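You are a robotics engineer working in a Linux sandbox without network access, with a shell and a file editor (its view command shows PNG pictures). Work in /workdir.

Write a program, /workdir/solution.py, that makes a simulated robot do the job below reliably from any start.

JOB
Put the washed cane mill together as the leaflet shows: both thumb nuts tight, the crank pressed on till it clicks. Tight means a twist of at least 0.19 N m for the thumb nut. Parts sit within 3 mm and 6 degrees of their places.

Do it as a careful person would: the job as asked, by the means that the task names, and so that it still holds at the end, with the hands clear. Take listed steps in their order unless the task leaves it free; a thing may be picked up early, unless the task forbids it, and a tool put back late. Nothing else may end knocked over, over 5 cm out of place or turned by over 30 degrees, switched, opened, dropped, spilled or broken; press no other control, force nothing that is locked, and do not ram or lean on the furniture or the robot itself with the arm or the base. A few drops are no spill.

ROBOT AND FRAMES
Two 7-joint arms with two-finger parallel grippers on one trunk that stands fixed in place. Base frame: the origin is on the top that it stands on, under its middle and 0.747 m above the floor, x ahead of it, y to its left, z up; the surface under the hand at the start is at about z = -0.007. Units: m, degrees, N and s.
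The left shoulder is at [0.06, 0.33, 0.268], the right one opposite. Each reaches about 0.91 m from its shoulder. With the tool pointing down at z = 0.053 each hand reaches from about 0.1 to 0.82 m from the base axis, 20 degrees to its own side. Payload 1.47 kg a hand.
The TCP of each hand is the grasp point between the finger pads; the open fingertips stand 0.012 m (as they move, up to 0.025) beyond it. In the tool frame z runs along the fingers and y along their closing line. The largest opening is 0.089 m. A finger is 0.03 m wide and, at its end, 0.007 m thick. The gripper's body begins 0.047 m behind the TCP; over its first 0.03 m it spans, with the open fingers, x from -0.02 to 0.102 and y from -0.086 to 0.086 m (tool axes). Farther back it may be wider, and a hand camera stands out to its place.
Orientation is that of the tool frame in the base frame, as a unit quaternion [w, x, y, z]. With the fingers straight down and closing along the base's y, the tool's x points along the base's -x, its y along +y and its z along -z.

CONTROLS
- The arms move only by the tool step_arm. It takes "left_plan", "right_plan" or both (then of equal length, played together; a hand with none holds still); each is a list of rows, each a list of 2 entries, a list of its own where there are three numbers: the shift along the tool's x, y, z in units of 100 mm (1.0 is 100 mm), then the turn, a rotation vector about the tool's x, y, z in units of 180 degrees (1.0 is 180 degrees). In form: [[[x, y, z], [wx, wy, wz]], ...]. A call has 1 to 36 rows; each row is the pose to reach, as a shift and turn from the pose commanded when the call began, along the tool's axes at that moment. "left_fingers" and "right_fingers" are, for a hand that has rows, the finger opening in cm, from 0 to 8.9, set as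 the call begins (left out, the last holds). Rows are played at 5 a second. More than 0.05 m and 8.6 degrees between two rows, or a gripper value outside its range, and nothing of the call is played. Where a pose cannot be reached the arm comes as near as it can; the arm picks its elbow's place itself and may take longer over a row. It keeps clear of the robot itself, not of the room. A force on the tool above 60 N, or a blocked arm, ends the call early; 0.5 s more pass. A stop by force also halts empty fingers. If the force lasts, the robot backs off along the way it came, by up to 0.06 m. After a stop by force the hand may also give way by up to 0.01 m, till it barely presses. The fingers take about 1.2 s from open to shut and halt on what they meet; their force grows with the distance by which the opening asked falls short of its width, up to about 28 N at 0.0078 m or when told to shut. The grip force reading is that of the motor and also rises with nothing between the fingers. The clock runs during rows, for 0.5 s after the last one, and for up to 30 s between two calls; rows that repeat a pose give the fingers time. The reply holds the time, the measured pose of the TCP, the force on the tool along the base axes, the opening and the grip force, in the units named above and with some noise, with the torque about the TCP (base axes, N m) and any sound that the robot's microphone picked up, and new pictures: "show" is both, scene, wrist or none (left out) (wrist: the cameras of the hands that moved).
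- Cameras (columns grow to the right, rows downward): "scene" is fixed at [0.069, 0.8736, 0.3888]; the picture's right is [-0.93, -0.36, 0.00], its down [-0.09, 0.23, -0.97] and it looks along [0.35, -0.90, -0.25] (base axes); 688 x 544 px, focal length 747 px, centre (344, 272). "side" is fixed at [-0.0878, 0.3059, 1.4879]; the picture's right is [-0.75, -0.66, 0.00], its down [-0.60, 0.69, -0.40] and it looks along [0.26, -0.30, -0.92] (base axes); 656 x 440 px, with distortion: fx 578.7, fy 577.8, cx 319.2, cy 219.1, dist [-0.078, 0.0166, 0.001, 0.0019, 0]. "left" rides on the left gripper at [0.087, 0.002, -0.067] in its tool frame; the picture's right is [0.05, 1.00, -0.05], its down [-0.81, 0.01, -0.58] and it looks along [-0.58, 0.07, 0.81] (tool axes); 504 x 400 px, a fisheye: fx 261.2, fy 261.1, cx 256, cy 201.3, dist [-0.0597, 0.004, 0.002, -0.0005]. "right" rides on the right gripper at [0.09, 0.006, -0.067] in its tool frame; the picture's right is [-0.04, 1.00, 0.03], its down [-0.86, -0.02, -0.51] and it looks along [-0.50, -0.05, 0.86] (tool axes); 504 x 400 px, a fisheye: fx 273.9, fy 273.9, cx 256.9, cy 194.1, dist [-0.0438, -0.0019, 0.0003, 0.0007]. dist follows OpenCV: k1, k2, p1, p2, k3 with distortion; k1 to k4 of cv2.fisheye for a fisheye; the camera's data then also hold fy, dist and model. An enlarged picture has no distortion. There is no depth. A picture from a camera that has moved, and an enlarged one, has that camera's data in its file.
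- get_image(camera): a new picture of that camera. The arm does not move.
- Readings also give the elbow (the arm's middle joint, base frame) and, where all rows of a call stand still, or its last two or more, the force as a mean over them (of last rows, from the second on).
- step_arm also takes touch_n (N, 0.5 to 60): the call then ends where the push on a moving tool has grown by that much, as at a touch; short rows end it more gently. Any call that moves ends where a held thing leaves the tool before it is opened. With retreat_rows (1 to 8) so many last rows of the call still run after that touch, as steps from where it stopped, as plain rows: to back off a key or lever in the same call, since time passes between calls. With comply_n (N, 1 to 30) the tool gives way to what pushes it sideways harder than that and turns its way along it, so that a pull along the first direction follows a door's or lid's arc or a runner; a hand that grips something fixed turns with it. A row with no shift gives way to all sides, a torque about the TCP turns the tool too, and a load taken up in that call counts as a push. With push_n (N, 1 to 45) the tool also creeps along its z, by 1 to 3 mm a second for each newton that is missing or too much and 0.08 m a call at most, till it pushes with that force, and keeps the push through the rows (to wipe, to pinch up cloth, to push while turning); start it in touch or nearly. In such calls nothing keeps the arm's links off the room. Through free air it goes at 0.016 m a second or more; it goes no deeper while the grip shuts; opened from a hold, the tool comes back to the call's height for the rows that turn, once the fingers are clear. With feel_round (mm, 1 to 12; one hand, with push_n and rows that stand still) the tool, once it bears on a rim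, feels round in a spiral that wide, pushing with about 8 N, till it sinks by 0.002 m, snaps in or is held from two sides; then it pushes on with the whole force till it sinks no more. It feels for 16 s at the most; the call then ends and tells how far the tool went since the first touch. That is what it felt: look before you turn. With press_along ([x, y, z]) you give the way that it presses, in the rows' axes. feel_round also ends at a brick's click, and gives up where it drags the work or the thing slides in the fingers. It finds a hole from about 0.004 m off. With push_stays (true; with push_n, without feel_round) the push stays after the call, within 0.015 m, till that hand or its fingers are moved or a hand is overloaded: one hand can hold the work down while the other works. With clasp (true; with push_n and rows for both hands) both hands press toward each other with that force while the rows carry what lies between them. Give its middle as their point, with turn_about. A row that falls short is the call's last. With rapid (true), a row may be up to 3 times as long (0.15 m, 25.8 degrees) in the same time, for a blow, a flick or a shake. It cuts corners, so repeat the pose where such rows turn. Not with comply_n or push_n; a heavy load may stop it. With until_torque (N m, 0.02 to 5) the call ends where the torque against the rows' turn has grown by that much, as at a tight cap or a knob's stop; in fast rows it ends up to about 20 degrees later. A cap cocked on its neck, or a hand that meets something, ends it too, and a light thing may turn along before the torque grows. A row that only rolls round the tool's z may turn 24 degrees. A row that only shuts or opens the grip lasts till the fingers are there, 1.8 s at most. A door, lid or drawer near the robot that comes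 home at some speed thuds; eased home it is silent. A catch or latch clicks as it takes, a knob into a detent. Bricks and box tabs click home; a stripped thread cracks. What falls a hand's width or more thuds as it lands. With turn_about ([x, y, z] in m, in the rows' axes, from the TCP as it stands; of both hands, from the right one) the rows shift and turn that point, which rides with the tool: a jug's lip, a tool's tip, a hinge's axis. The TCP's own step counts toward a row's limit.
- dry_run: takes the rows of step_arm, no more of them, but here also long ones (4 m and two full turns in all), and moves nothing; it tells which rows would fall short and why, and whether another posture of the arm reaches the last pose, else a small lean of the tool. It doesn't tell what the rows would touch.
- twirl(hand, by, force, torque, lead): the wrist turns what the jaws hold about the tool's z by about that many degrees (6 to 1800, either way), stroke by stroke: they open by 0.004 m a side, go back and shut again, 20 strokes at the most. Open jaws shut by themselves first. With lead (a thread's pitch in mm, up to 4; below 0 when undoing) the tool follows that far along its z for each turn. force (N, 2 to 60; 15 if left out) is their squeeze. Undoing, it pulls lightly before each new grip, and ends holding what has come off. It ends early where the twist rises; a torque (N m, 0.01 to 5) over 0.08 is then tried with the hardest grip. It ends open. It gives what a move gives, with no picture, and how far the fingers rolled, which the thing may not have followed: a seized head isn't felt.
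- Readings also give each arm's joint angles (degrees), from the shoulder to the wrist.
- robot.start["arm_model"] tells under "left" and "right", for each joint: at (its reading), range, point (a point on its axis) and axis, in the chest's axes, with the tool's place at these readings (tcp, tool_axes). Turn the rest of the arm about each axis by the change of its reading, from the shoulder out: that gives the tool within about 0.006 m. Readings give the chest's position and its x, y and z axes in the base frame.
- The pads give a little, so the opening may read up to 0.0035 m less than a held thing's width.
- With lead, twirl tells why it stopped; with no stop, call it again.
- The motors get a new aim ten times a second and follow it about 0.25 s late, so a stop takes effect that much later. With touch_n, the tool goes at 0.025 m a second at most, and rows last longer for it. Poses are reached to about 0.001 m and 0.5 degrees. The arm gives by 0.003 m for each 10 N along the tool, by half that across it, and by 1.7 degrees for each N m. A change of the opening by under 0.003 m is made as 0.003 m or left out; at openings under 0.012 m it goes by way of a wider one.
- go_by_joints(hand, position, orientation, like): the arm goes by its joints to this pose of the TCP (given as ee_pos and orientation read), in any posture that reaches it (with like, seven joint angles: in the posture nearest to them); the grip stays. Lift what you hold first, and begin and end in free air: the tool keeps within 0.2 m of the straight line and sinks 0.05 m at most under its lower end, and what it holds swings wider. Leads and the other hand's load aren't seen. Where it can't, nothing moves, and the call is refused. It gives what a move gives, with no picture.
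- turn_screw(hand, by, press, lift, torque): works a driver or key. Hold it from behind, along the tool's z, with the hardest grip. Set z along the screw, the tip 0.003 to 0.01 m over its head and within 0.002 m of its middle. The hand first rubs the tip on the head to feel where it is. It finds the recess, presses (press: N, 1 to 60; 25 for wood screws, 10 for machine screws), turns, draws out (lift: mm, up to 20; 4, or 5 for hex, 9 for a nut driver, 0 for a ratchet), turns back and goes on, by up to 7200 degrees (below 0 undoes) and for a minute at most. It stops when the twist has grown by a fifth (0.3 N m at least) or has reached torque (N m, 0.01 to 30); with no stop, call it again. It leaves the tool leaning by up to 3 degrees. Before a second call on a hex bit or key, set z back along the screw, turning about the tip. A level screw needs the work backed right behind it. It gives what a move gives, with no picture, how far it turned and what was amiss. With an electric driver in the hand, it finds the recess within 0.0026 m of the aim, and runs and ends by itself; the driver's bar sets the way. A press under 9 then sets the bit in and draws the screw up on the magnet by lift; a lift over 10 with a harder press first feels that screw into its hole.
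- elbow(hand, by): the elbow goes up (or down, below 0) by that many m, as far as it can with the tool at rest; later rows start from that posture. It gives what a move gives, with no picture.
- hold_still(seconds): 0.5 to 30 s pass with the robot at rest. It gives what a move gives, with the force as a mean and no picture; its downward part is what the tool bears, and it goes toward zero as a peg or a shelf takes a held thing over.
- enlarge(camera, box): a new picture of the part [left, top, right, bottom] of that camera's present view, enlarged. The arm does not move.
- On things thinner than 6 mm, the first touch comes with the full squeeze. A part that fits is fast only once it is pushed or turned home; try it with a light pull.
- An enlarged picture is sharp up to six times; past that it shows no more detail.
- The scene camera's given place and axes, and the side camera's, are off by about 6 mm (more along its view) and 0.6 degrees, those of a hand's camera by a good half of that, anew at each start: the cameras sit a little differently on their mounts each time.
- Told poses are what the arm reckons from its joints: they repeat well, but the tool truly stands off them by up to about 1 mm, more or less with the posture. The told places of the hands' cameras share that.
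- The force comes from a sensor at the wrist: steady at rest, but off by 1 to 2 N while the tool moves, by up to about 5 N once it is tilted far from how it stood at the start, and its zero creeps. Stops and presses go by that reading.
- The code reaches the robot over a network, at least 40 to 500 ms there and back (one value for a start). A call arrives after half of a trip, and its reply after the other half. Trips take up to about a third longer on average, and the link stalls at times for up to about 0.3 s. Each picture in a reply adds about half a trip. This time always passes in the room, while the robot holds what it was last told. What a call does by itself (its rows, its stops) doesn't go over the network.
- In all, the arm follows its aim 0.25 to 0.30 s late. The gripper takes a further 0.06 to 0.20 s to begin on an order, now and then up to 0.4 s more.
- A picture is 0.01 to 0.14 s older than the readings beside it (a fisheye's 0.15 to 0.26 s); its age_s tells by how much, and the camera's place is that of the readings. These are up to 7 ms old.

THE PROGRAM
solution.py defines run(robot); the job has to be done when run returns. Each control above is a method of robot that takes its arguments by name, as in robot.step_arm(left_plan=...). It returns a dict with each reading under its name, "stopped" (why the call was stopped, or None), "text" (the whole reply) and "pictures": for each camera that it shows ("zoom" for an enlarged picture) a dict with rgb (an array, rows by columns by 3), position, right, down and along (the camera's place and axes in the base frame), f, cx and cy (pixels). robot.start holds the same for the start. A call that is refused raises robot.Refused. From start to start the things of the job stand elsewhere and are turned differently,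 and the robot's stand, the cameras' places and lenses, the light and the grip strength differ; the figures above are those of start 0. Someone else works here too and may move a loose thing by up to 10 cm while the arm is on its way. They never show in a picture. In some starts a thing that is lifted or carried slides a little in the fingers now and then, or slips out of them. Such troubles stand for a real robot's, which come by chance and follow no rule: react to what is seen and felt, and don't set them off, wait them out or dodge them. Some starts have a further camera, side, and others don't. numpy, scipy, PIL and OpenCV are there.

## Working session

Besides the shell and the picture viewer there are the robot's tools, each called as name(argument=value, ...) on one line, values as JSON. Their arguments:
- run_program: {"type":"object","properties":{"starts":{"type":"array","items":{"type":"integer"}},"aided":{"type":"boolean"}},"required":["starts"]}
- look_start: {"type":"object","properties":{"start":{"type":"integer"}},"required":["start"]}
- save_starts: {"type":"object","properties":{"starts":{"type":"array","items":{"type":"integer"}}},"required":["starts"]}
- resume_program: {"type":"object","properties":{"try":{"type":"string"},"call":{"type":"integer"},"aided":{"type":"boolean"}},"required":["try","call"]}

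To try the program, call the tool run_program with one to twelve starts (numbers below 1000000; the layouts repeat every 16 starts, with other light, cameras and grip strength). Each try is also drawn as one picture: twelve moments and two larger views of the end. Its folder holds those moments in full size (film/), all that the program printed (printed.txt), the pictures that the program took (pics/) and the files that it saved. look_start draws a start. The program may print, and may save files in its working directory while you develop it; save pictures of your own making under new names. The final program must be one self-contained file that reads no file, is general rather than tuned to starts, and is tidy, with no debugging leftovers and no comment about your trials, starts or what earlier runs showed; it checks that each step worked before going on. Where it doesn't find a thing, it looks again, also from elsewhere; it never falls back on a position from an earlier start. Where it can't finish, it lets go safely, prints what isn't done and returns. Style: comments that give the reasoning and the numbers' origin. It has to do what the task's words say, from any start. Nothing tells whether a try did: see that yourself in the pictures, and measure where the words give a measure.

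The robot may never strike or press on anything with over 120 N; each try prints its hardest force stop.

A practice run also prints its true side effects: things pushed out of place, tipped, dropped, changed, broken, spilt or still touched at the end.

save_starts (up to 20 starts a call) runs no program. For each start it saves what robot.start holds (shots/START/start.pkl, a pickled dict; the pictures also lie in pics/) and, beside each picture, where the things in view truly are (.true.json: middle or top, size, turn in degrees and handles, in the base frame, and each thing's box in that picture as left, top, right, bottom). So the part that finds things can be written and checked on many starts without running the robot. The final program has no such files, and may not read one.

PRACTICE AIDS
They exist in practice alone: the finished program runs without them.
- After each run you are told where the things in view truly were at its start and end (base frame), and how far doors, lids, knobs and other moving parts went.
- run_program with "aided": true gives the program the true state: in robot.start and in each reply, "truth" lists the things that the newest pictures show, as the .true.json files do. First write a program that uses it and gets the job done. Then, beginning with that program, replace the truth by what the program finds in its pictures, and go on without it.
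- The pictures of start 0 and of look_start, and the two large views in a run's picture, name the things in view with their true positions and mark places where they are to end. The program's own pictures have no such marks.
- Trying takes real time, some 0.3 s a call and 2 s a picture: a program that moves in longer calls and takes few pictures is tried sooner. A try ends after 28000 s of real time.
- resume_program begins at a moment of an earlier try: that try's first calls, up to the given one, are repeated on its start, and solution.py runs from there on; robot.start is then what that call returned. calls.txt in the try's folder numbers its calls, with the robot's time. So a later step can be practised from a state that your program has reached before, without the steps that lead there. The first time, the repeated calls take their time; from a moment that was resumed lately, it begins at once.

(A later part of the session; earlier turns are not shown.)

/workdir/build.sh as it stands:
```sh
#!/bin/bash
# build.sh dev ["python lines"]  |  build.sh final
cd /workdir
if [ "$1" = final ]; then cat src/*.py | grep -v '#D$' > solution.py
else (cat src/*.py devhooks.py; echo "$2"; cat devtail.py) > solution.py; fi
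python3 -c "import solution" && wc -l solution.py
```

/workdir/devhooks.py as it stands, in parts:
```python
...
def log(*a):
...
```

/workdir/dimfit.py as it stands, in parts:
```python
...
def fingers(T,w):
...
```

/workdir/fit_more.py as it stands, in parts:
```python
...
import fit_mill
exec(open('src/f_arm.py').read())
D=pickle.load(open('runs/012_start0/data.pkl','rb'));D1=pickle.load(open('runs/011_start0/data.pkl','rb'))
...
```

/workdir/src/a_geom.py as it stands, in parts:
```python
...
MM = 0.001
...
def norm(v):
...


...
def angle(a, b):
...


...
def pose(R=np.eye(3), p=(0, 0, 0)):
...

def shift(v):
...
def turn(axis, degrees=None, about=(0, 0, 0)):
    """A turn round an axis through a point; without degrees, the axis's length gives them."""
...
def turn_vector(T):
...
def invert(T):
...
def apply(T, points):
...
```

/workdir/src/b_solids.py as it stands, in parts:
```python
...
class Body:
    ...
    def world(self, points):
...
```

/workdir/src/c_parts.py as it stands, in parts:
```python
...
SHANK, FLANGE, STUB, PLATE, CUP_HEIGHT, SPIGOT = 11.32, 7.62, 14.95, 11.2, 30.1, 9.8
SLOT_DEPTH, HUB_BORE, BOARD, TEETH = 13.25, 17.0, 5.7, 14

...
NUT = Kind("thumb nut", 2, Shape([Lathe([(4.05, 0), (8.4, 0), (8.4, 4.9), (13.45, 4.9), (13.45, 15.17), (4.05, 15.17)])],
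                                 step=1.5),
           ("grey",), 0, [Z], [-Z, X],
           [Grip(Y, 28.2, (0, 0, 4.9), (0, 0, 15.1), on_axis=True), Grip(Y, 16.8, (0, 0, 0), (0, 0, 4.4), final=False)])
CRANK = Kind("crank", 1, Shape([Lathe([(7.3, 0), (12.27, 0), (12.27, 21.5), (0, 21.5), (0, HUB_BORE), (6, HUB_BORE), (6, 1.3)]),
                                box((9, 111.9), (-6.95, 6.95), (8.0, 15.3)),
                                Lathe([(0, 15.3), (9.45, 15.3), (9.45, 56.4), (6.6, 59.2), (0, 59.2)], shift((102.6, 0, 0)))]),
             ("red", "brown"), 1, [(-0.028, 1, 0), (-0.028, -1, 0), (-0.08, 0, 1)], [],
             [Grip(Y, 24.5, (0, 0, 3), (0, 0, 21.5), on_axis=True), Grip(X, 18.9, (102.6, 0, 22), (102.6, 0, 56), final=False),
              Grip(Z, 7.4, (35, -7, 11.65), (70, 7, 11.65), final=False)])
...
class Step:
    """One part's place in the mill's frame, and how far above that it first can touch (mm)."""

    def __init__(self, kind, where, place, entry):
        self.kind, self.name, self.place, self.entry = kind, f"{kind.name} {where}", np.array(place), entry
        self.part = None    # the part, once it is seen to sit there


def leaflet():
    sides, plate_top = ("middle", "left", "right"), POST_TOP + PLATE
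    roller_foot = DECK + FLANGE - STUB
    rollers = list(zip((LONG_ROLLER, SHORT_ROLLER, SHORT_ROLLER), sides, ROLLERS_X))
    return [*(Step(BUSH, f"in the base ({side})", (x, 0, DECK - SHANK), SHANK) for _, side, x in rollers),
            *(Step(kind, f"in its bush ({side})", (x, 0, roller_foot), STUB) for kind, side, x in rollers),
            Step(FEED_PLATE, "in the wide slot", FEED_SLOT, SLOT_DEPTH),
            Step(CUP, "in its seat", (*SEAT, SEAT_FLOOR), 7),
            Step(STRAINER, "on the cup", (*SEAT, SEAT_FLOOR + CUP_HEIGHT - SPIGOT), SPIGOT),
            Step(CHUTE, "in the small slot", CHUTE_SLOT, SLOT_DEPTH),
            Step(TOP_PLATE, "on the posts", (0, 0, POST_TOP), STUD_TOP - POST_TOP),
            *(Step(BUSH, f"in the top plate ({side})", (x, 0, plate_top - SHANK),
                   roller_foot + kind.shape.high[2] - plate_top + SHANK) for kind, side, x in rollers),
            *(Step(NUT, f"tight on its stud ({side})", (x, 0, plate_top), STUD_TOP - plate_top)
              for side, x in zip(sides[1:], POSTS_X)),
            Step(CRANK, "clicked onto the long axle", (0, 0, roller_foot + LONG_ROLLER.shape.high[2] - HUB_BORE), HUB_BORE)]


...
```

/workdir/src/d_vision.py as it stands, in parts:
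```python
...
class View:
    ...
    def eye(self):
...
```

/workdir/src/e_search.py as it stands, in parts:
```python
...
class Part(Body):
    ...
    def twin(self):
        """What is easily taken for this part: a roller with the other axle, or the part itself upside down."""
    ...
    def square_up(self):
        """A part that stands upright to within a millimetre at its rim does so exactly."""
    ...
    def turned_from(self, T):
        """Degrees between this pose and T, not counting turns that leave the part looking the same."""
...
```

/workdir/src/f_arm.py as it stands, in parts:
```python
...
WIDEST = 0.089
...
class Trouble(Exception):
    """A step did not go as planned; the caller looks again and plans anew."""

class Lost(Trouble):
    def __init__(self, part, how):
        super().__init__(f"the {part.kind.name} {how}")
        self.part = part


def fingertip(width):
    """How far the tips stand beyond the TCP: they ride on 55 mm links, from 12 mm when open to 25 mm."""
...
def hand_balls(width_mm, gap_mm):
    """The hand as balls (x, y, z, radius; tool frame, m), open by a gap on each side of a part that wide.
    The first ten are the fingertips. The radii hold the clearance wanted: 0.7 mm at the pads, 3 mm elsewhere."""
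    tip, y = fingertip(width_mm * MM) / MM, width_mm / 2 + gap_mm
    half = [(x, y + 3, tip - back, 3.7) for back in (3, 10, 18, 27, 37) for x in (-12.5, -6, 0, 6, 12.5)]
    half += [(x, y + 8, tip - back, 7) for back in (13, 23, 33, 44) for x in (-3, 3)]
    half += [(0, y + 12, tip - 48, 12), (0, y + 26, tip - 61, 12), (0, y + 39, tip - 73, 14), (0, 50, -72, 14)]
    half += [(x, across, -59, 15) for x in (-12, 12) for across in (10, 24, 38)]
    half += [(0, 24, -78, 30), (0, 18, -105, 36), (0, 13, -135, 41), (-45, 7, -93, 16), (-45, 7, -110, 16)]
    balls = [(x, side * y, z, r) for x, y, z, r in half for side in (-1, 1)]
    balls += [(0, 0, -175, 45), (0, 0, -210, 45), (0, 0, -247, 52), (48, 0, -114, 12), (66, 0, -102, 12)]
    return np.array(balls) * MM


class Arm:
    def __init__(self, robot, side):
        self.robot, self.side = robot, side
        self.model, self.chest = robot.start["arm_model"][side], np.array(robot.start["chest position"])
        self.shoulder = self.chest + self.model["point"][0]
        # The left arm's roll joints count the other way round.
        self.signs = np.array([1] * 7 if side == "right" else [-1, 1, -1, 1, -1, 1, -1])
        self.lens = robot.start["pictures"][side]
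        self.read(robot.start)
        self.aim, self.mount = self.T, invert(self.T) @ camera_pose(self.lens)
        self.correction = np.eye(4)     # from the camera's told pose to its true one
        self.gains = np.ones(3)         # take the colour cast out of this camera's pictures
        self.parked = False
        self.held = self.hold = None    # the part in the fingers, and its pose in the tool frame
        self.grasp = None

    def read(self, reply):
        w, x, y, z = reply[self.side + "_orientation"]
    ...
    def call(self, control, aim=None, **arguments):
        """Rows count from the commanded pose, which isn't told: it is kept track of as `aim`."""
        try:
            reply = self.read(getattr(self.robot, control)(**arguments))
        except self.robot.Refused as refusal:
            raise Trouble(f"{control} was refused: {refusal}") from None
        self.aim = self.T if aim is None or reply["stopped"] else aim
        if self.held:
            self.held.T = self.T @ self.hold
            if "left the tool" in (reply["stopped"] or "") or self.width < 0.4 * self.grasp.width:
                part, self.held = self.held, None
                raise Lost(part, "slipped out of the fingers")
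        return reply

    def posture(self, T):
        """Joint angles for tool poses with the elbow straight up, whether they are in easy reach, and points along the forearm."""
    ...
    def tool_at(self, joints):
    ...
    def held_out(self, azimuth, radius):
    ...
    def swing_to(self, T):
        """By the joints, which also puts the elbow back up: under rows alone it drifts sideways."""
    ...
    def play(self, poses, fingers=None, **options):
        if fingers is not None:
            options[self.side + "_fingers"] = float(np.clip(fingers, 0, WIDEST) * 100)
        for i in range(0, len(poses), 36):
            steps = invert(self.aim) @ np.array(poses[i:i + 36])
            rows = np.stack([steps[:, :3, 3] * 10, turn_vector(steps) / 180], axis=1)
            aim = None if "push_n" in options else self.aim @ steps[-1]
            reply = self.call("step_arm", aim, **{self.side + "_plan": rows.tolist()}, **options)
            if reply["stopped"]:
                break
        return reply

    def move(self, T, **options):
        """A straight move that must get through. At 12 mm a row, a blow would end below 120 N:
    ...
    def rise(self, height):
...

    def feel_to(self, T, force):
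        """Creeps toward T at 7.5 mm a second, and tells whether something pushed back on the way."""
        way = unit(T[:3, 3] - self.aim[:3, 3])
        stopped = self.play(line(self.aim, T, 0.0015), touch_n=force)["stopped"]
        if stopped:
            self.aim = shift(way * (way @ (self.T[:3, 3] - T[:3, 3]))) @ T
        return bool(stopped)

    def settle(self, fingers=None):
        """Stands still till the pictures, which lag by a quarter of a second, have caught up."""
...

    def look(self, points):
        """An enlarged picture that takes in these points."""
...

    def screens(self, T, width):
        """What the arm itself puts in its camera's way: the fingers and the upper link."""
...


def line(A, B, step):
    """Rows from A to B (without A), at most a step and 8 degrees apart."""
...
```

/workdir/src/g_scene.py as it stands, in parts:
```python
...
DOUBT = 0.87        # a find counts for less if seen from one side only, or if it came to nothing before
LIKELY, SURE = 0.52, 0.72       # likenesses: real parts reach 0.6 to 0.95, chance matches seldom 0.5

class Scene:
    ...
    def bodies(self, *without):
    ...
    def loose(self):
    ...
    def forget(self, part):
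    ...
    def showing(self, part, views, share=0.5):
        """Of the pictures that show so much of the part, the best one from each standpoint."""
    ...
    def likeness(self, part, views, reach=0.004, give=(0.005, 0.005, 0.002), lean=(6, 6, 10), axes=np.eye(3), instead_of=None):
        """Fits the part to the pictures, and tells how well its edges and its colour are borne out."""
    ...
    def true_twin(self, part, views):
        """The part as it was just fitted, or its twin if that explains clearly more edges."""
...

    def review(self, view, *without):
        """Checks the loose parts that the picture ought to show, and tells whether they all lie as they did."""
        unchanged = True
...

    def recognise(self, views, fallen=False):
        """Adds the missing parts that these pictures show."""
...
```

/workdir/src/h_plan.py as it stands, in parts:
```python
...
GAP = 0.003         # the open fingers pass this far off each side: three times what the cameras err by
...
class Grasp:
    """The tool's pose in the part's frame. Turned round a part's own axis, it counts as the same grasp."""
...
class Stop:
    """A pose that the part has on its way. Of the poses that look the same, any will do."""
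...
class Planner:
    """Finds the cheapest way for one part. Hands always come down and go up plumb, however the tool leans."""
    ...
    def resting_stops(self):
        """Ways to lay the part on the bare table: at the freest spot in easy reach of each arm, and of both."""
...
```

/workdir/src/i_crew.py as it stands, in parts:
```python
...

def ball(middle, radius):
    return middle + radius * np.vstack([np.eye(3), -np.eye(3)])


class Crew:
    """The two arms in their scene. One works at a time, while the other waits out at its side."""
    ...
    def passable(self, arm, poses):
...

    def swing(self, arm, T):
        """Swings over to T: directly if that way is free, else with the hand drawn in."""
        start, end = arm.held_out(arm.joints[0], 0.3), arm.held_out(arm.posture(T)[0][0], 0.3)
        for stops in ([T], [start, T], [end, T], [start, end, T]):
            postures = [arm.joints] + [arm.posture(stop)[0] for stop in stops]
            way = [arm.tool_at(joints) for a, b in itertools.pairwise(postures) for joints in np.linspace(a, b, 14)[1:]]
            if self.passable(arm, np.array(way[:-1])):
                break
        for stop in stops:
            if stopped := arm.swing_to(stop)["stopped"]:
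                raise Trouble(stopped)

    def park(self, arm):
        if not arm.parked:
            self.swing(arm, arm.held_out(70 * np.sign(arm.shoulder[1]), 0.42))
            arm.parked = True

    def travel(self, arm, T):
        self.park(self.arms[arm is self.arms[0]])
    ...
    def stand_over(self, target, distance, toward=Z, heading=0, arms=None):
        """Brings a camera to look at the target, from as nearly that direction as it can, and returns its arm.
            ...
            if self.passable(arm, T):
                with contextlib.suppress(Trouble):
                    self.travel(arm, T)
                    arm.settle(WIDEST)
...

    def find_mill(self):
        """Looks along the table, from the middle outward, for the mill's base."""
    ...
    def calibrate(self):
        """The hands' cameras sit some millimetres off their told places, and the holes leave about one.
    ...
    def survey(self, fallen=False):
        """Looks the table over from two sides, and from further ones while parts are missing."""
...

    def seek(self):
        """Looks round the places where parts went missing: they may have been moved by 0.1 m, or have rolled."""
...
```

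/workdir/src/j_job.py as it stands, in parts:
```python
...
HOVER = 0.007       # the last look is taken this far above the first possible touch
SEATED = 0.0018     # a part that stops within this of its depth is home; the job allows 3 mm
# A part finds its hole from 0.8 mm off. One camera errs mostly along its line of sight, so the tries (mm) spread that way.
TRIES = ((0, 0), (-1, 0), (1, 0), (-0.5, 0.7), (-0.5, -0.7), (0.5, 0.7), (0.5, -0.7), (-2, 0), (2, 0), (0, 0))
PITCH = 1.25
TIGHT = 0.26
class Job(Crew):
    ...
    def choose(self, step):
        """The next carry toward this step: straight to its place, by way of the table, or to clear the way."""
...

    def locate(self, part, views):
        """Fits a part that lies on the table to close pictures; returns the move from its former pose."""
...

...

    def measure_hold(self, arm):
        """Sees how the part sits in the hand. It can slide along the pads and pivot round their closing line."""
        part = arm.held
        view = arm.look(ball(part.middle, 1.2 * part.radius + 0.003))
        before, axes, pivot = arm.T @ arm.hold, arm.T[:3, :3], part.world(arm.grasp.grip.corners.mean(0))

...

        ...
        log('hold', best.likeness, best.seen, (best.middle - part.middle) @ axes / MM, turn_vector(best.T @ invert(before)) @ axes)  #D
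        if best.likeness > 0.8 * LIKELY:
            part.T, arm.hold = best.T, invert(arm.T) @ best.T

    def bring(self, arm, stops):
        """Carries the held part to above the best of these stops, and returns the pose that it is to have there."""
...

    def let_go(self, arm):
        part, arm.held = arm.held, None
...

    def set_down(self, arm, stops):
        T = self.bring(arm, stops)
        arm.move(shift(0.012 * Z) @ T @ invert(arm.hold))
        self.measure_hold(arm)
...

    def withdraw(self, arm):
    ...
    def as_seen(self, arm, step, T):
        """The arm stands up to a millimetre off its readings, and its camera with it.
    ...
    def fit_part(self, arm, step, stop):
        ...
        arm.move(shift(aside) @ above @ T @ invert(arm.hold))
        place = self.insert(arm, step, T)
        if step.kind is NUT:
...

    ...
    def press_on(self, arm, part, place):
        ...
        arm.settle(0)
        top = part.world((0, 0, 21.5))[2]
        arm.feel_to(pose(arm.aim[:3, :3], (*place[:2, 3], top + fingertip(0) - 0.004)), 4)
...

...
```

View /workdir/v/a.png

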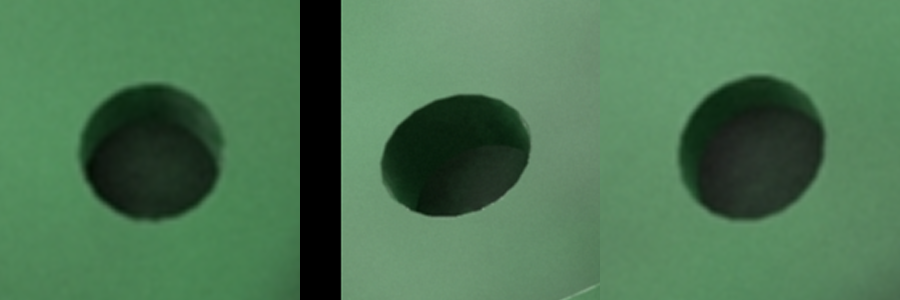

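```bash
cd /workdir
python3 - <<'E'
s=open('src/f_arm.py').read()
s=s.replace('''    The first ten are the fingertips. The radii hold''','''    The radii hold''')
s=s.replace('''    half += [(x, y + 8, tip - back, 7)''','''    half += [(x, y + 3, tip - 1.2, 2.4) for x in (-14.7, 14.7)]
    half += [(x, y + 8, tip - back, 7)''')
s=s.replace('''        self.grasp = None
''','''        self.grasp = None
        self.sounds = ""
''')
s=s.replace('''        if self.held:
            self.held.T = self.T @ self.hold
''','''        self.sounds += str(reply.get("heard", ""))
        if self.held:
            self.held.T = self.T @ self.hold
''')
s=s.replace('''            aim = None if "push_n" in options else self.aim @ steps[-1]
            reply = self.call("step_arm", aim, **''','''            reply = self.call("step_arm", self.aim @ steps[-1], **''')
s=s.replace('''    def settle(self, fingers=None):''','''    def press(self, force):
        """Pushes along the tool. The arm gives by 0.3 mm a newton, so its aim then lies that much deeper."""
        aim, along = self.aim, self.aim[:3, 2]
        self.play([aim] * 8, push_n=force)
        self.aim = shift(along * (along @ (self.T[:3, 3] - aim[:3, 3] - 0.0003 * self.force))) @ aim

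    def settle(self, fingers=None):''')
s=s.replace('''    def screens(self''','''    def close_up(self, body):
        return self.look(ball(body.middle, 1.15 * body.radius + 0.004))

    def faces(self, point):
        camera = self.T @ self.mount
        return angle(point - camera[:3, 3], camera[:3, 2]) < 42

    def screens(self''')
s=s.replace('''def line(A, B''','''def ball(middle, radius):
    return middle + radius * np.vstack([np.eye(3), -np.eye(3)])


def line(A, B''')
open('src/f_arm.py','w').write(s)

s=open('src/g_scene.py').read()
a=s.index("    def review(");b=s.index("    def recognise(")
s=s[:a]+s[b:]
s=s.replace("LIKELY, SURE = 0.52, 0.72       # likenesses","FAINT, LIKELY, SURE = 0.4, 0.52, 0.72       # likenesses")
open('src/g_scene.py','w').write(s)

s=open('src/i_crew.py').read()
s=s.replace('''def ball(middle, radius):
    return middle + radius * np.vstack([np.eye(3), -np.eye(3)])


''','')
a=s.index("    def swing(");b=s.index("    def park(")
s=s[:a]+'''    def swing(self, arm, T):
        """Swings over to T: directly if that way is free, else with the hand drawn in."""
        def free(stops):
            postures = [arm.joints] + [arm.posture(stop)[0] for stop in stops]
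            way = [arm.tool_at(joints) for a, b in itertools.pairwise(postures) for joints in np.linspace(a, b, 14)[1:]]
            return self.passable(arm, np.array(way[:-1]))

        start, end = arm.held_out(arm.joints[0], 0.3), arm.held_out(arm.posture(T)[0][0], 0.3)
        for stops in itertools.chain(filter(free, ([T], [start, T], [end, T])), [[start, end, T]] * 2):
            if len(stops) > 1: log('via', len(stops), free(stops))  #D
            with contextlib.suppress(Refusal):
                for stop in stops:
                    if stopped := arm.swing_to(stop)["stopped"]:
                        raise Trouble(stopped)
                return
        raise Refusal("the arm finds no way there")

'''+s[b:]
s=s.replace("with contextlib.suppress(Trouble):\n                    self.travel","with contextlib.suppress(Refusal):\n                    self.travel")
s=s.replace('''    def seek(self):''','''    def review(self, arm, point, *without):
        """Checks that the loose parts within the hand's sweep round a point still lie as they did."""
        scene = self.scene
        for part in scene.loose():
            if part not in without and norm((part.middle - point)[:2]) < 0.13 + part.radius and arm.faces(part.middle):
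                if views := scene.showing(part, [arm.close_up(part)], 0.7):
                    seen = Part(part.kind, part.T, part.size)
                    scene.likeness(seen, views, give=(0.005, 0.005, 0.001), lean=(2, 2, 10), instead_of=part)
                    log('review', part.kind.name, seen.likeness, 'was', part.likeness, (seen.middle - part.middle) / MM)  #D
                    if seen.likeness < 0.55 * min(part.likeness, SURE):
                        raise Lost(part, "isn't where it was seen")
                    part.T = seen.T

    def seek(self):''')
open('src/i_crew.py','w').write(s)

s=open('src/f_arm.py').read()
s=s.replace('raise Trouble(f"{control} was refused','raise Refusal(f"{control} was refused').replace('''class Lost(Trouble):
''','''class Refusal(Trouble):
    """The robot would not make a move, and stands as before."""


class Lost(Trouble):
    """A part is no longer where it was thought to be."""

''')
open('src/f_arm.py','w').write(s)

s=open('src/c_parts.py').read()
s=s.replace('''    """One part's place in the mill's frame, and how far above that it first can touch (mm)."""

    def __init__(self, kind, where, place, entry):
        self.kind, self.name, self.place, self.entry = kind, f"{kind.name} {where}", np.array(place), entry
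''','''    """One part's place in the mill's frame, how far above that it first can touch,
    and how proud of it it may stay when merely set on (mm; the job allows 3 in the end)."""

    def __init__(self, kind, where, place, entry, proud=2.2):
        self.kind, self.name, self.place, self.entry, self.proud = kind, f"{kind.name} {where}", np.array(place), entry, proud
''').replace("STUD_TOP - plate_top)\n","STUD_TOP - plate_top, proud=10.5)\n").replace("- HUB_BORE), HUB_BORE)]","- HUB_BORE), HUB_BORE, proud=5)]").replace("13.25, 17.0, 5.7, 14","13.25, 17.5, 5.7, 14")
open('src/c_parts.py','w').write(s)

s=open('src/j_job.py').read()
a=s.index("    def locate(");b=s.index("    def measure_hold(")
s=s[:a]+'''    def locate(self, part, view):
        """Fits a part that lies on the table to a close picture; returns the move from its former pose."""
        before, middle = part.T, part.middle
        self.scene.likeness(part, [view], give=(0.004, 0.004, 0.001))
        log('locate', part.kind.name, part.likeness, part.seen, (part.middle - middle) / MM, 'tilt', angle(part.T[:3, 2], Z), 'z', (part.bottom - self.scene.level) / MM)  #D
        if (twin := self.scene.true_twin(part, [view])) is not part and twin.likeness > LIKELY:
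            self.scene.parts[self.scene.parts.index(part)] = twin
            raise Trouble(f"the {part.kind.name} looks different from near by")
        if part.likeness < FAINT:
            raise Lost(part, "isn't where it was seen")
        part.square_up()
        if part.kind.turns in (1, 2):
            return part.T @ invert(before)
        return shift(part.middle - middle) @ swing(before[:3, 2], part.T[:3, 2], middle)

    def take(self, carry):
        scene, part, arm, grasp, tool = self.scene, carry.planner.part, carry.arm, carry.grasp, carry.tool
        lift = carry.planner.lift(part.T)
        self.travel(arm, shift(lift * Z) @ tool)
        arm.settle(grasp.width + 2 * GAP)
        self.review(arm, part.middle, part)
        # The last look comes with the pads' corners 15 mm above the part's top: someone may have moved it till then.
        tips = apply(tool, fingertip(grasp.width) * Z)[2] - 0.016 * abs(tool[2, 0])
        for height in (lift, min(part.world(part.shape.skin)[:, 2].max() + 0.015 - tips, lift)):
            if height < lift:
                arm.move(shift(height * Z) @ tool)
            for view in scene.showing(part, [arm.close_up(part)], 0.4):
                tool = self.locate(part, view) @ tool
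        # The part has been seen better than when the grasp was chosen: the hand may have to stay a little higher.
        rises = np.arange(0, 0.0021, 0.0005)
        room = scene.room(apply(tool, grasp.hand[:, :3]) + rises[:, None, None] * Z, grasp.hand[:, 3], scene.bodies(part))
        if room.max() < -0.0003:
            raise Trouble(f"there is less room round the {part.kind.name} than it seemed")
        tool = shift(rises[np.argmax(room >= -0.0003)] * Z) @ tool
        arm.move(shift((height - 0.008) * Z) @ tool)
        if arm.feel_to(tool, 6, step=0.004):
            log('touch at pick', (arm.T[:3, 3] - tool[:3, 3]) / MM)  #D
            if arm.T[2, 3] > tool[2, 3] + 0.002:
                raise Trouble(f"the fingers met something on the way to the {part.kind.name}")
            tool = shift(0.001 * Z) @ arm.aim
            arm.move(tool)
        arm.settle(0)
        log('closed', arm.width / MM, 'for', grasp.width / MM, arm.force)  #D
        if not -0.004 < arm.width - grasp.width < 0.003:
            arm.settle(max(arm.width, grasp.width) + 2 * GAP)
            raise Lost(part, "isn't between the fingers")
        # The pads have centred the part and squared it up, so it sits as planned.
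        arm.held, arm.hold, arm.grasp = part, invert(tool) @ part.T, grasp
        arm.rise(lift)
        self.measure_hold(arm)

'''+s[b:]
s=s.replace("view = arm.look(ball(part.middle, 1.2 * part.radius + 0.003))","view = arm.close_up(part)").replace("if best.likeness > 0.8 * LIKELY:","if best.likeness > FAINT:")
a=s.index("    def bring(");b=s.index("    def let_go(")
s=s[:a]+'''    def bring(self, arm, stops, slack=0.0012):
        """Carries the held part to above the best of these stops, and returns the pose that it is to have there."""
        planner = Planner(self, arm.held)

        def best(stops):
            grasp = Grasp(arm.grasp.grip, invert(arm.hold), arm.grasp.width)
            costs = np.concatenate([planner.costs(arm, stop, grasp, slack) for stop in stops])
            if np.isinf(costs.min()):
                raise Trouble(f"the {arm.held.kind.name} can't be put there as it is held")
            return np.concatenate([stop.poses for stop in stops])[costs.argmin()]

        T = best(stops)
        self.travel(arm, shift(planner.lift(T) * Z) @ T @ invert(arm.hold))
        arm.settle()
        self.measure_hold(arm)
        self.review(arm, T[:3, 3], arm.held)
        return best([Stop(T, 1)])

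'''+s[b:]
s=s.replace('''    def set_down(self, arm, stops):
        T = self.bring(arm, stops)
''','''    def set_down(self, arm, stops, slack=0.002):
        T = self.bring(arm, stops, slack)
''')
a=s.index("        place = self.insert(arm, step, T)")
s=s[:a]+'''        arm.sounds = ""
        place = self.insert(arm, step, T)
        if step.kind is NUT:
            self.screw_on(arm, place)
        elif step.kind is CRANK:
            self.press_on(arm, place)
        else:
            self.let_go(arm)
            arm.rise(0.035)
            if not self.sits(part, place, [arm.close_up(part)]):
                self.withdraw(arm)
                if not self.sits(part, place, self.views_round(part)):
                    raise Trouble(f"the {part.kind.name} sits askew") if part.likeness > FAINT else Lost(part, "fell out")
        step.part, part.fitted = part, True
        self.withdraw(arm)

    def insert(self, arm, step, T):
        """Lowers the held part into its place, which it returns. Where it meets the rim, it tries again close by."""
        part, above = arm.held, shift((step.entry * arm.held.size * MM + 0.003) * Z)
        for x, y in TRIES:
            self.measure_hold(arm)
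            place, across = self.as_seen(arm, step, T), arm.T[:3, 1]
            tool = shift((x * np.cross(Z, across) + y * across) * MM) @ place @ invert(arm.hold)
            arm.move(above @ tool)
            # A chamfer often gives way just as the touch ends the move: so go on while the part still sinks.
            before, home = np.inf, place[2, 3] + step.proud * MM
            while home < part.T[2, 3] < before - 0.0007:
                before = part.T[2, 3]
                arm.feel_to(shift(-0.002 * Z) @ tool, FIRM)
                log('in', (x, y), (part.T[:3, 3] - place[:3, 3]) @ np.array([np.cross(Z, across), across, Z]).T / MM, arm.force @ arm.T[:3, :3])  #D
            # The hand may also have got down because the part gave way in the fingers.
            self.measure_hold(arm)
            if part.T[2, 3] < home + 0.0005 and angle(part.T[:3, 2], Z) < 5:
                return place
            arm.move(above @ tool)
        raise Trouble(f"the {step.kind.name} won't go in")

    def screw_on(self, arm, place):
        """Turns the nut down till the wrist feels it tight. One that binds early or never bites is taken off again."""
        nut, arm.held = arm.held, None
        while True:
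            reply = arm.call("twirl", hand=arm.side, by=720, force=15, torque=TIGHT, lead=PITCH)
            proud = (arm.T @ arm.hold)[2, 3] - place[2, 3]
            log('twirl', reply['stopped'], ((arm.T @ arm.hold)[:3, 3] - place[:3, 3]) / MM, arm.sounds)  #D
            if reply["stopped"] or proud < -0.003:
                break
        if "torque asked for" in (reply["stopped"] or "") and proud < 0.003:
            nut.T = place
            return
        for _ in range(2):
            arm.call("twirl", hand=arm.side, by=-1500, force=25, lead=-PITCH)
            if arm.width < arm.grasp.width + GAP:
                arm.held = nut
                break
        raise Trouble("the thumb nut doesn't run down its thread")

    def press_on(self, arm, place):
        """The pads would slide on the hub before the catch takes, so the shut fingertips press on its top."""
        crank = self.let_go(arm)
        arm.rise(0.035)
        arm.settle(0)
        over = arm.aim
        arm.feel_to(pose(over[:3, :3], place[:3, 3] + (HUB * crank.size * MM + fingertip(0) - 0.003) * Z), 4)
        for force in (15, 25, 35, 45, 45):
            arm.press(force)
            log('press', force, (arm.T[2, 3] - fingertip(0) - place[2, 3]) / MM - HUB * crank.size, arm.sounds)  #D
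            if clicked := "snap" in arm.sounds or "click" in arm.sounds:
                break
        arm.move(over)
        arm.settle(WIDEST)
        self.sits(crank, place, [arm.close_up(crank)])
        if not clicked:
            raise Trouble("the crank didn't click")

    def views_round(self, part):
        front = -self.scene.mill.T[:3, 1]
        return [self.stand_over(part.middle, 0.32, Z + 0.6 * turn(Z, side)[:3, :3] @ front).close_up(part) for side in (-50, 50)]

    def sits(self, part, place, views):
        """Whether the pictures show the part in its place, with a margin to the job's 3 mm and 6 degrees."""
        self.scene.likeness(part, views, give=(0.001, 0.001, 0.003), lean=(2, 2, 5))
        log('sits', part.kind.name, part.likeness, part.seen, (part.T[:3, 3] - place[:3, 3]) / MM, part.turned_from(place))  #D
        askew = angle(part.T[:3, 2], Z) if part.kind.turns == TEETH else part.turned_from(place)
        return part.likeness > FAINT and norm(part.T[:3, 3] - place[:3, 3]) < 0.0028 and askew < 5

    def advance(self, step):
        """Makes one carry toward this step."""
        self.seek()
        if not any(part.kind is step.kind for part in self.scene.loose()):
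            self.survey(fallen=True)
        self.checkpoint()  #D
        carry = self.choose(step)
        log('== carry', step.name, '|', carry.planner.part.kind.name, carry.planner.part.middle / MM, carry.arm.side, 'cost', carry.cost, 'w', carry.grasp.grip.width, 'lean', angle(carry.tool[:3, 2], -Z), angle((carry.stop.T @ carry.grasp.T)[:3, 2], -Z), 'final' if carry.stop.final else carry.stop.T[:3, 3])  #D
        self.take(carry)
        if carry.stop.final:
            self.fit_part(carry.arm, step, carry.stop)
        else:
            self.set_down(carry.arm, [carry.stop])

    def clear_hands(self):
        for arm in self.arms:
            self.withdraw(arm)
            if arm.held:
                self.set_down(arm, list(Planner(self, arm.held).resting_stops()), slack=0.004)

    def attempt(self, *actions):
        """Does these things in turn, and tells whether all went well."""
        try:
            for action in actions:
                action()
        except Trouble as trouble:
            print("Setback:", trouble)
            log('TROUBLE', trouble)  #D
            if isinstance(trouble, Lost):
                self.scene.forget(trouble.part)
            return False
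        return True

    def park_both(self):
        """The arm that is further out goes first, since the other may have to swing past its place."""
        for arm in sorted(self.arms, key=lambda arm: -arm.T[1, 3] * np.sign(arm.shoulder[1])):
            self.park(arm)

    def look_round(self):
        self.park_both()
        self.find_mill()
        self.calibrate()
        self.survey()

    def assemble(self):
        if not any(self.attempt(self.look_round) for _ in range(3)):
            return
        for step in self.steps:
            for _ in range(CARRIES):
                if not step.part:
                    self.attempt(self.clear_hands, functools.partial(self.advance, step))
            if not step.part:
                return

    def finish(self):
        if not any(self.attempt(self.clear_hands, self.park_both) for _ in range(3)):
            print("Not done: hands clear")
        for step in self.steps:
            if not step.part:
                print("Not done:", step.name)


def run(robot):
    job = Job(robot)
    try:
        job.assemble()
    finally:
        job.finish()
'''
s=s.replace("SEATED = 0.0018     # a part that stops within this of its depth is home; the job allows 3 mm\n","FIRM = 15           # newtons that take a part over its chamfer without shifting it in the fingers\nCARRIES = 10        # a step is given up after so many\n")
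open('src/j_job.py','w').write(s)
s=open('src/f_arm.py').read()
s=s.replace('''    def feel_to(self, T, force):
        """Creeps toward T at 7.5 mm a second, and''','''    def feel_to(self, T, force, step=0.0015):
        """Creeps toward T, and''').replace("line(self.aim, T, 0.0015)","line(self.aim, T, step)")
open('src/f_arm.py','w').write(s)
s=open('src/c_parts.py').read()
s=s.replace("SLOT_DEPTH, HUB_BORE, BOARD, TEETH = 13.25,","SLOT_DEPTH, HUB, HUB_BORE, BOARD, TEETH = 13.25, 21.5,").replace("(12.27, 21.5), (0, 21.5)","(12.27, HUB), (0, HUB)").replace("(0, 0, 21.5)","(0, 0, HUB)")
open('src/c_parts.py','w').write(s)
E
cat > p_nut.py <<'E'
_so=Job.screw_on
def _screw(self,arm,place):
    nut=arm.held
    _so(self,arm,place)
    if any(s.part and s.kind is NUT for s in self.steps): return
    arm.move(arm.aim@turn(Z,-60 if arm.joints[6]>0 else 0))
    def curve(n,deg):
        arm.settle(0);r=arm.call('hold_still',arm.aim,seconds=1);t0=arm.torque[2];T0=arm.T;o=[]
        for i in range(n):
            arm.play([arm.aim@turn(Z,deg)]*2);o.append((round(turn_vector(invert(T0)@arm.T)[2],1),round(t0-arm.torque[2],2)))
            if 'crack' in arm.sounds: break
        log('CURVE',' '.join(f'{a}:{b}' for a,b in o),arm.sounds);arm.settle(0.04)
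    curve(14,0.7)
    for _ in range(2):
        r=arm.call("twirl", hand=arm.side, by=-1500, force=25, lead=-PITCH);log('UNDO',r['stopped'],arm.width,r.get('fingers rolled'),r.get(arm.side+'_fingers rolled'),((arm.T@arm.hold)[2,3]-place[2,3])/MM)
        if arm.width<arm.grasp.width+GAP: break
    arm.held=nut;Job.screw_on=_so
    raise Trouble('test')
Job.screw_on=_screw
RESUME='/workdir/runs/020_start8/ck571.pkl'
E
./build.sh dev "$(cat p_nut.py)"; sed -n 569,573p runs/020_start8/calls.txt
```

```text
1884 solution.py
569 922.1 s step_arm
570 922.4 s enlarge
571 924.2 s step_arm
572 927.8 s go_by_joints
573 930.7 s go_by_joints
```

resume_program(try="020_start8", call=571, aided=true)

```text
start 8: the program ran to its end; ended at 2218 s after 758 calls; force stops 0; side effects: none; picture: runs/021_start8/film.png
truly, at the start (base frame, m): short-axle roller middle [0.483, 0.014, 0.055], turned 46.0 degrees; long-axle roller middle [0.16, -0.072, 0.068], turned -90.0 degrees; short-axle roller middle [0.493, 0.315, 0.055], turned 85.0 degrees; flanged bush middle [0.279, 0.421, 0.007], turned -149.0 degrees; flanged bush middle [0.26, 0.115, 0.013], turned -95.0 degrees; flanged bush middle [0.527, -0.108, 0.007], turned -129.0 degrees; flanged bush middle [0.094, 0.115, 0.007], turned -69.0 degrees; flanged bush middle [0.235, -0.005, 0.007], turned -173.0 degrees; flanged bush middle [0.27, 0.338, 0.013], turned -136.0 degrees; mill top plate middle [0.282, -0.389, 0.019], turned -102.0 degrees; feed plate middle [0.414, -0.408, 0.039], turned -75.0 degrees; juice chute middle [0.5, -0.213, 0.007], turned 130.0 degrees; tasting cup middle [0.169, -0.352, 0.013], turned 49.0 degrees; juice strainer middle [0.365, -0.442, 0.012], turned -7.0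 degrees; thumb nut middle [0.462, -0.105, 0.005], turned -41.0 degrees; thumb nut middle [0.419, -0.563, 0.005], turned 93.0 degrees
truly, at the end (base frame, m): short-axle roller middle [0.339, -0.007, 0.097], turned 56.0 degrees; long-axle roller middle [0.341, -0.063, 0.109], turned -116.0 degrees; short-axle roller middle [0.343, -0.119, 0.096], turned 82.0 degrees; flanged bush middle [0.339, -0.007, 0.142], turned 136.0 degrees; flanged bush middle [0.338, -0.007, 0.045], turned -95.0 degrees; flanged bush middle [0.34, -0.063, 0.044], turned -126.0 degrees; flanged bush middle [0.341, -0.062, 0.142], turned -85.0 degrees; flanged bush middle [0.343, -0.119, 0.044], turned -160.0 degrees; flanged bush middle [0.343, -0.119, 0.142], turned -179.0 degrees; mill top plate middle [0.341, -0.063, 0.138], turned 92.0 degrees; feed plate middle [0.294, -0.037, 0.069], turned -88.0 degrees; juice chute middle [0.274, -0.124, 0.042], turned -88.0 degrees; tasting cup middle [0.238, -0.125, 0.017], turned -164.0 degrees; juice strainer middle [0.238, -0.125, 0.032], turned 69.0 degrees; thumb nut middle [0.336, 0.046, 0.156], turned -81.0 degrees; thumb nut middle [0.441, 0.46, 0.005], turned -150.0 degrees
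Setback: test
Setback: the arm fell short of its aim
Setback: the arm fell short of its aim
Setback: the thumb nut won't go in
Setback: the thumb nut won't go in
Setback: the thumb nut won't go in
Setback: the thumb nut won't go in
Setback: the thumb nut won't go in
Setback: the thumb nut won't go in
Setback: the thumb nut won't go in
Not done: thumb nut tight on its stud (left)
Not done: thumb nut tight on its stud (right)
Not done: crank clicked onto the long axle
```

```bash
cd /workdir && cat > lg.sh <<'E'
#!/bin/bash
# lg.sh RUN [pattern]
grep -E "${2:- in \(|carry|TROUBLE|twirl|sits|down|Error|press|touch|via}" runs/$1/log.txt | sed 's/ cpu[0-9]*//; s/  */ /g' | cut -c1-${3:-140}
E
chmod +x lg.sh; ls runs | tail -1; ./lg.sh $(ls runs | tail -1) " in \(|carry|TROUBLE|twirl|sits|down|Error|press|touch|via|CURVE|UNDO" 220
```

```text
021_start8
[0s c571] == carry thumb nut tight on its stud (left) | thumb nut [ 462.61 -104.51 7.51] right cost 5.17 w 28.2 lean 1.41 0.02 final
[961s c591] in (0, 0) [-0.5 -0.1 7.63] [-0.03 1.06 -0.9 ]
[1012s c593] twirl None [0.4 0.69 4.75] 
[1065s c594] twirl None [-0.04 -0.01 2.15] 
[1117s c595] twirl the twist at the wrist rose to the torque asked for [ 0.47 -0.85 -0.63] 
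[1140s c612] CURVE 0.3:-0.2 1.0:-0.18 1.7:-0.3 2.3:-0.14 3.0:-0.25 3.7:-0.29 4.4:-0.28 5.1:-0.25 5.8:-0.26 6.6:-0.3 7.2:-0.21 7.7:-0.16 8.4:-0.29 9.2:-0.38 
[1205s c614] UNDO None 0.04 -741.0 None 1.27
[1268s c615] UNDO None 0.04 -720.0 None 3.06
[1268s c615] TROUBLE test
[1284s c623] down [ 0.15 0.01 -3.02] [ 1. -1.5 0.8]
[1290s c625] == carry thumb nut tight on its stud (left) | thumb nut [ 417.43 -562.22 4.35] right cost 5.34 w 28.2 lean 7.45 0.02 final
[1327s c644] in (0, 0) [ 1.98 -0.39 13.48] [-0.57 1.89 -1.21]
[1329s c645] in (0, 0) [ 0.19 -0.27 13.58] [-1.23 1.33 -1.49]
[1336s c651] in (-1, 0) [ 2.83 0.34 21.44] [-1.46 1.74 -2.71]
[1337s c653] TROUBLE the arm fell short of its aim
[1350s c661] down [-0.11 0.05 1.51] [ 1. -1.4 1.3]
[1356s c663] == carry thumb nut tight on its stud (left) | thumb nut [479.89 0.07 6.93] left cost 5.17 w 28.2 lean 0.15 0.02 final
[1392s c683] in (0, 0) [ 1.75 -0.04 13.56] [-0.22 0.2 -1.9 ]
[1394s c684] in (0, 0) [ 0.28 -0.09 13.46] [-0.51 0.06 -1.59]
[1400s c690] in (-1, 0) [ 0.36 0.07 20.91] [-0.43 0.42 -2. ]
[1407s c696] in (1, 0) [ 1.43 -0.17 21.37] [-0.86 -0.45 -2.39]
[1413s c702] in (-0.5, 0.7) [ 1.4 0.65 21.76] [-0.14 -0.7 -2.7 ]
[1419s c708] in (-0.5, -0.7) [ 3.12 0.33 21.8 ] [-1.01 -0.05 -2.49]
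[1421s c710] TROUBLE the arm fell short of its aim
[1434s c718] down [0.16 0.29 1.32] [-0.4 -0.2 1. ]
[1441s c720] == carry thumb nut tight on its stud (left) | thumb nut [440.17 460.3 6.74] left cost 5.16 w 28.2 lean 0.11 0.02 final
[1473s c739] in (0, 0) [ 1.95 -0.04 14.06] [ 0.65 -0.18 -1. ]
[1475s c740] in (0, 0) [ 1.08 -0. 13.85] [-0.14 -0.14 -1.8 ]
[1481s c746] in (-1, 0) [ 0.45 0.1 21.01] [-0.21 0.07 -1.1 ]
[1488s c752] in (1, 0) [ 1.53 -0.12 20.62] [ 0.16 -0.56 -1.3 ]
[1494s c758] in (-0.5, 0.7) [-0.1 0.55 21.11] [-0.36 -0.22 -2.5 ]
[1499s c764] in (-0.5, -0.7) [-0.68 0.4 21.47] [ 0.09 0.99 -1.6 ]
[1505s c770] in (0.5, 0.7) [ 0.07 0.1 20.79] [-0.43 -0.44 -1.39]
[1511s c776] in (0.5, -0.7) [ 1.35 -0.29 21.07] [-0.55 0.62 -1.99]
[1517s c782] in (-2, 0) [-0.8 -0.18 21.38] [ 0.97 0.04 -2.31]
[1523s c788] in (2, 0) [ 1.21 -0.12 21.41] [-0.92 0.25 -2.68]
[1529s c794] in (0, 0) [ 0.49 0.16 21.38] [ 0.72 0.38 -2.41]
[1531s c796] TROUBLE the thumb nut won't go in
[1546s c804] down [0.52 0.19 1.72] [-0.5 -0.3 1.2]
[1552s c806] == carry thumb nut tight on its stud (left) | thumb nut [440.5 460.17 7.15] left cost 5.16 w 28.2 lean 0.17 0.02 final
[1582s c825] in (0, 0) [ 1.1 -0.35 13.02] [-0.38 0.35 -1.49]
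[1584s c826] in (0, 0) [ 0.53 -0.23 13.22] [-0.37 0.06 -1.19]
[1591s c832] in (-1, 0) [ 0.46 0.33 20.73] [-0.07 -0.35 -1.4 ]
[1597s c838] in (1, 0) [ 0.66 0.44 20.95] [ 0.82 0.32 -1.61]
[1603s c844] in (-0.5, 0.7) [-0.76 0.34 20.86] [ 0.52 0.58 -1.81]
[1609s c850] in (-0.5, -0.7) [-0.69 0.16 20.94] [-0.47 0.26 -1.89]
[1615s c856] in (0.5, 0.7) [ 0.3 0.05 20.85] [ 0.25 0. -1.11]
[1621s c862] in (0.5, -0.7) [-0.71 -0.07 21.11] [-0.28 -0.23 -1.89]
[1627s c868] in (-2, 0) [ 0.1 -0. 21.25] [-0.75 0.11 -1.48]
[1633s c874] in (2, 0) [ 4.08 0.01 21.25] [-1.3 0.28 -2.86]
[1639s c880] in (0, 0) [ 2.1 0. 21.54] [ 0.28 -0.22 -2.21]
[1640s c882] TROUBLE the thumb nut won't go in
[1656s c890] down [ 0.21 -0.3 2.15] [-0.3 -0.3 0.7]
[1662s c892] == carry thumb nut tight on its stud (left) | thumb nut [440.2 459.72 7.57] left cost 5.15 w 28.2 lean 0.12 0.02 final
[1692s c911] in (0, 0) [ 1.63 0.05 16.59] [ 0.11 0.72 -1. ]
[1694s c912] in (0, 0) [-0.07 0.13 14.59] [ 0.18 0.51 -1.4 ]
[1696s c913] in (0, 0) [ 0.07 0.14 14.59] [-0.03 0.57 -1.2 ]
[1703s c919] in (-1, 0) [ 0.6 -0.16 20.54] [-0.02 0.28 -0.4 ]
[1708s c925] in (1, 0) [ 0.65 -0.43 20.7 ] [-0.55 0.33 -1.48]
[1714s c931] in (-0.5, 0.7) [ 1.22 0.65 20.87] [ 0.04 -0.21 -1.1 ]
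[1721s c937] in (-0.5, -0.7) [ 0.27 -0.24 21.08] [ 0.19 0.22 -0.41]
[1726s c943] in (0.5, 0.7) [-0.23 -0.3 21.05] [-0.5 0.26 -1.07]
[1732s c949] in (0.5, -0.7) [ 0.02 0.11 20.77] [ 0.14 0.78 -0.61]
[1738s c955] in (-2, 0) [-1.79 -0.2 21.15] [-0.48 0.48 -1.26]
[1744s c961] in (2, 0) [ 0.42 0.32 20.22] [ 0.17 0.36 -0.32]
[1750s c967] in (0, 0) [ 0.87 -0.41 20.65] [ 0.49 0.44 -0.75]
[1752s c969] TROUBLE the thumb nut won't go in
[1766s c977] down [0.1 0.06 2.3 ] [-0.6 -0.8 1.1]
[1772s c979] == carry thumb nut tight on its stud (left) | thumb nut [440.12 460.06 7.72] left cost 5.14 w 28.2 lean 0.14 0.02 final
[1802s c998] in (0, 0) [ 0.94 -0.01 16.71] [-0.31 0.41 -1.1 ]
[1804s c999] in (0, 0) [ 1.19 -0.4 16.82] [-0.62 0.82 -1. ]
[1810s c1005] in (-1, 0) [ 0. -0.16 20.62] [ 0.18 0.5 -0.3 ]
[1816s c1011] in (1, 0) [ 0.84 0.09 19.36] [ 0.05 0.07 -0.4 ]
[1819s c1012] in (1, 0) [ 1.55 0.12 19.26] [ 0.01 0.5 -1.1 ]
[1825s c1018] in (-0.5, 0.7) [ 0.61 0.7 20.72] [-0.26 0.2 -0.89]
[1830s c1024] in (-0.5, -0.7) [-0.2 0.11 20.75] [-0.4 0.34 -0.68]
[1836s c1030] in (0.5, 0.7) [-0.52 -0.03 20.61] [-0.33 0.27 -0.58]
[1842s c1036] in (0.5, -0.7) [ 1.21 0.04 20.48] [ 0.02 0.07 -0.6 ]
[1848s c1042] in (-2, 0) [-1.16 -0.55 20.68] [-0.07 0. -0.9 ]
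[1854s c1048] in (2, 0) [ 0.48 0.07 20.61] [-0.01 0.43 -1.5 ]
[1860s c1054] in (0, 0) [ 0.72 0.22 20.81] [ 0.52 0.31 -0.35]
[1862s c1056] TROUBLE the thumb nut won't go in
[1877s c1064] down [0.48 0.1 1.2 ] [-0.6 -0.3 0.7]
[1883s c1066] == carry thumb nut tight on its stud (left) | thumb nut [440.47 460.1 6.62] left cost 5.17 w 28.2 lean 0.02 0.02 final
[1913s c1085] in (0, 0) [ 1.41 0.16 18.38] [ 0.18 0.65 -0.3 ]
[1915s c1086] in (0, 0) [ 0.79 -0.23 18.48] [ 0.33 0.37 -0.4 ]
[1921s c1092] in (-1, 0) [ 0.09 0.04 20.43] [ 0.47 0.38 -0.61]
[1927s c1098] in (1, 0) [ 0.99 0.57 19.66] [ 0.28 0.01 -0.11]
[1929s c1099] in (1, 0) [ 1.76 0.31 16.96] [-0.46 -0.01 -1.19]
[1932s c1100] in (1, 0) [ 1.97 0.25 16.96] [-0.68 0.05 -1.28]
[1938s c1106] in (-0.5, 0.7) [ 0.39 0.32 20.97] [ 0.35 0.59 -1.21]
[1944s c1112] in (-0.5, -0.7) [-0.13 -0.21 20.79] [ 0.22 0.73 -0.7 ]
[1950s c1118] in (0.5, 0.7) [ 0.53 0.18 20.7 ] [ 0.39 0.17 -0.52]
[1956s c1124] in (0.5, -0.7) [ 0.23 0.27 20.72] [-0.53 0.27 -1.16]
[1962s c1130] in (-2, 0) [-1.28 0.38 20.91] [-0.84 -0.38 -1.04]
[1968s c1136] in (2, 0) [ 0.52 0.08 20.86] [-0.45 0.21 -0.96]
[1973s c1142] in (0, 0) [-0.92 -0.06 20.79] [-0.45 -0.08 -0.96]
[1975s c1144] TROUBLE the thumb nut won't go in
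[1990s c1152] down [ 0.12 -0.13 2.58] [-0.4 -0.8 1. ]
[1996s c1154] == carry thumb nut tight on its stud (left) | thumb nut [440.12 459.89 8.01] left cost 5.14 w 28.2 lean 0.18 0.02 final
[2026s c1173] in (0, 0) [ 1.94 0.12 14.79] [ 0.29 -0.13 -1. ]
[2028s c1174] in (0, 0) [ 1.27 -0.49 14.92] [-0.09 0.21 -0.7 ]
[2034s c1180] in (-1, 0) [-0.36 -0.29 20.76] [-0.07 -0.36 -0.7 ]
[2040s c1186] in (1, 0) [ 0.74 -0.31 20.39] [-0.18 0.56 -0.4 ]
[2046s c1192] in (-0.5, 0.7) [ 1.27 0.64 21.11] [-0.05 0.42 -0.9 ]
[2052s c1198] in (-0.5, -0.7) [ 0.6 -0.33 20.78] [-0. 0.64 -1. ]
[2058s c1204] in (0.5, 0.7) [ 0.04 -0.22 20.63] [-0.6 0.75 -1.07]
[2064s c1210] in (0.5, -0.7) [ 1.15 -0.13 20.46] [ 0.44 0.23 -0.54]
[2070s c1216] in (-2, 0) [-1.02 -0.96 20.81] [ 0.56 -0.05 -1.05]
[2076s c1222] in (2, 0) [ 0.59 -0.74 20.27] [-0.68 -0.04 -1.24]
[2082s c1228] in (0, 0) [ 0.62 -0.09 20.65] [-0.08 -0.15 -0.89]
[2084s c1230] TROUBLE the thumb nut won't go in
[2099s c1238] down [0.55 0.22 1.37] [-0.2 0.2 0.4]
[2105s c1240] == carry thumb nut tight on its stud (left) | thumb nut [440.56 460.23 6.79] left cost 5.16 w 28.2 lean 0.11 0.02 final
[2134s c1259] in (0, 0) [-0.21 0.08 19.55] [ 0.41 0.3 -0. ]
[2136s c1260] in (0, 0) [-0.06 -0.2 18.55] [-0.1 0.35 -1.3 ]
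[2138s c1261] in (0, 0) [ 0.23 -0.19 18.45] [ 0.25 0.58 -0.7 ]
[2144s c1267] in (-1, 0) [-0.87 -0.22 19.93] [ 0.34 0.23 -0.21]
[2150s c1273] in (1, 0) [ 0.6 0.2 20.72] [-0.88 -0.03 -0.97]
[2156s c1279] in (-0.5, 0.7) [ 0.65 0.85 20.66] [-0.23 -0.5 -1.19]
[2162s c1285] in (-0.5, -0.7) [ 0.14 0.58 20.66] [ 0.51 0.31 -0.82]
[2168s c1291] in (0.5, 0.7) [ 0.23 0.79 20.63] [-0.44 0.49 -0.97]
[2174s c1297] in (0.5, -0.7) [ 0.23 0.64 20.78] [-0.02 0.65 -0.9 ]
[2180s c1303] in (-2, 0) [-0.75 0.33 20.82] [ 0.25 -0.19 -1.33]
[2186s c1309] in (2, 0) [ 1.43 0.22 20.1 ] [ 0.17 0.3 -1.02]
[2188s c1310] in (2, 0) [ 0.75 -0. 20.01] [-0.9 0.04 -1.11]
[2194s c1316] in (0, 0) [-0.63 -0.14 20.82] [-0.61 -0.08 -1.04]
[2195s c1318] TROUBLE the thumb nut won't go in
[2210s c1326] down [0.46 0.15 0.4 ] [-0.5 -0.2 0.7]
```

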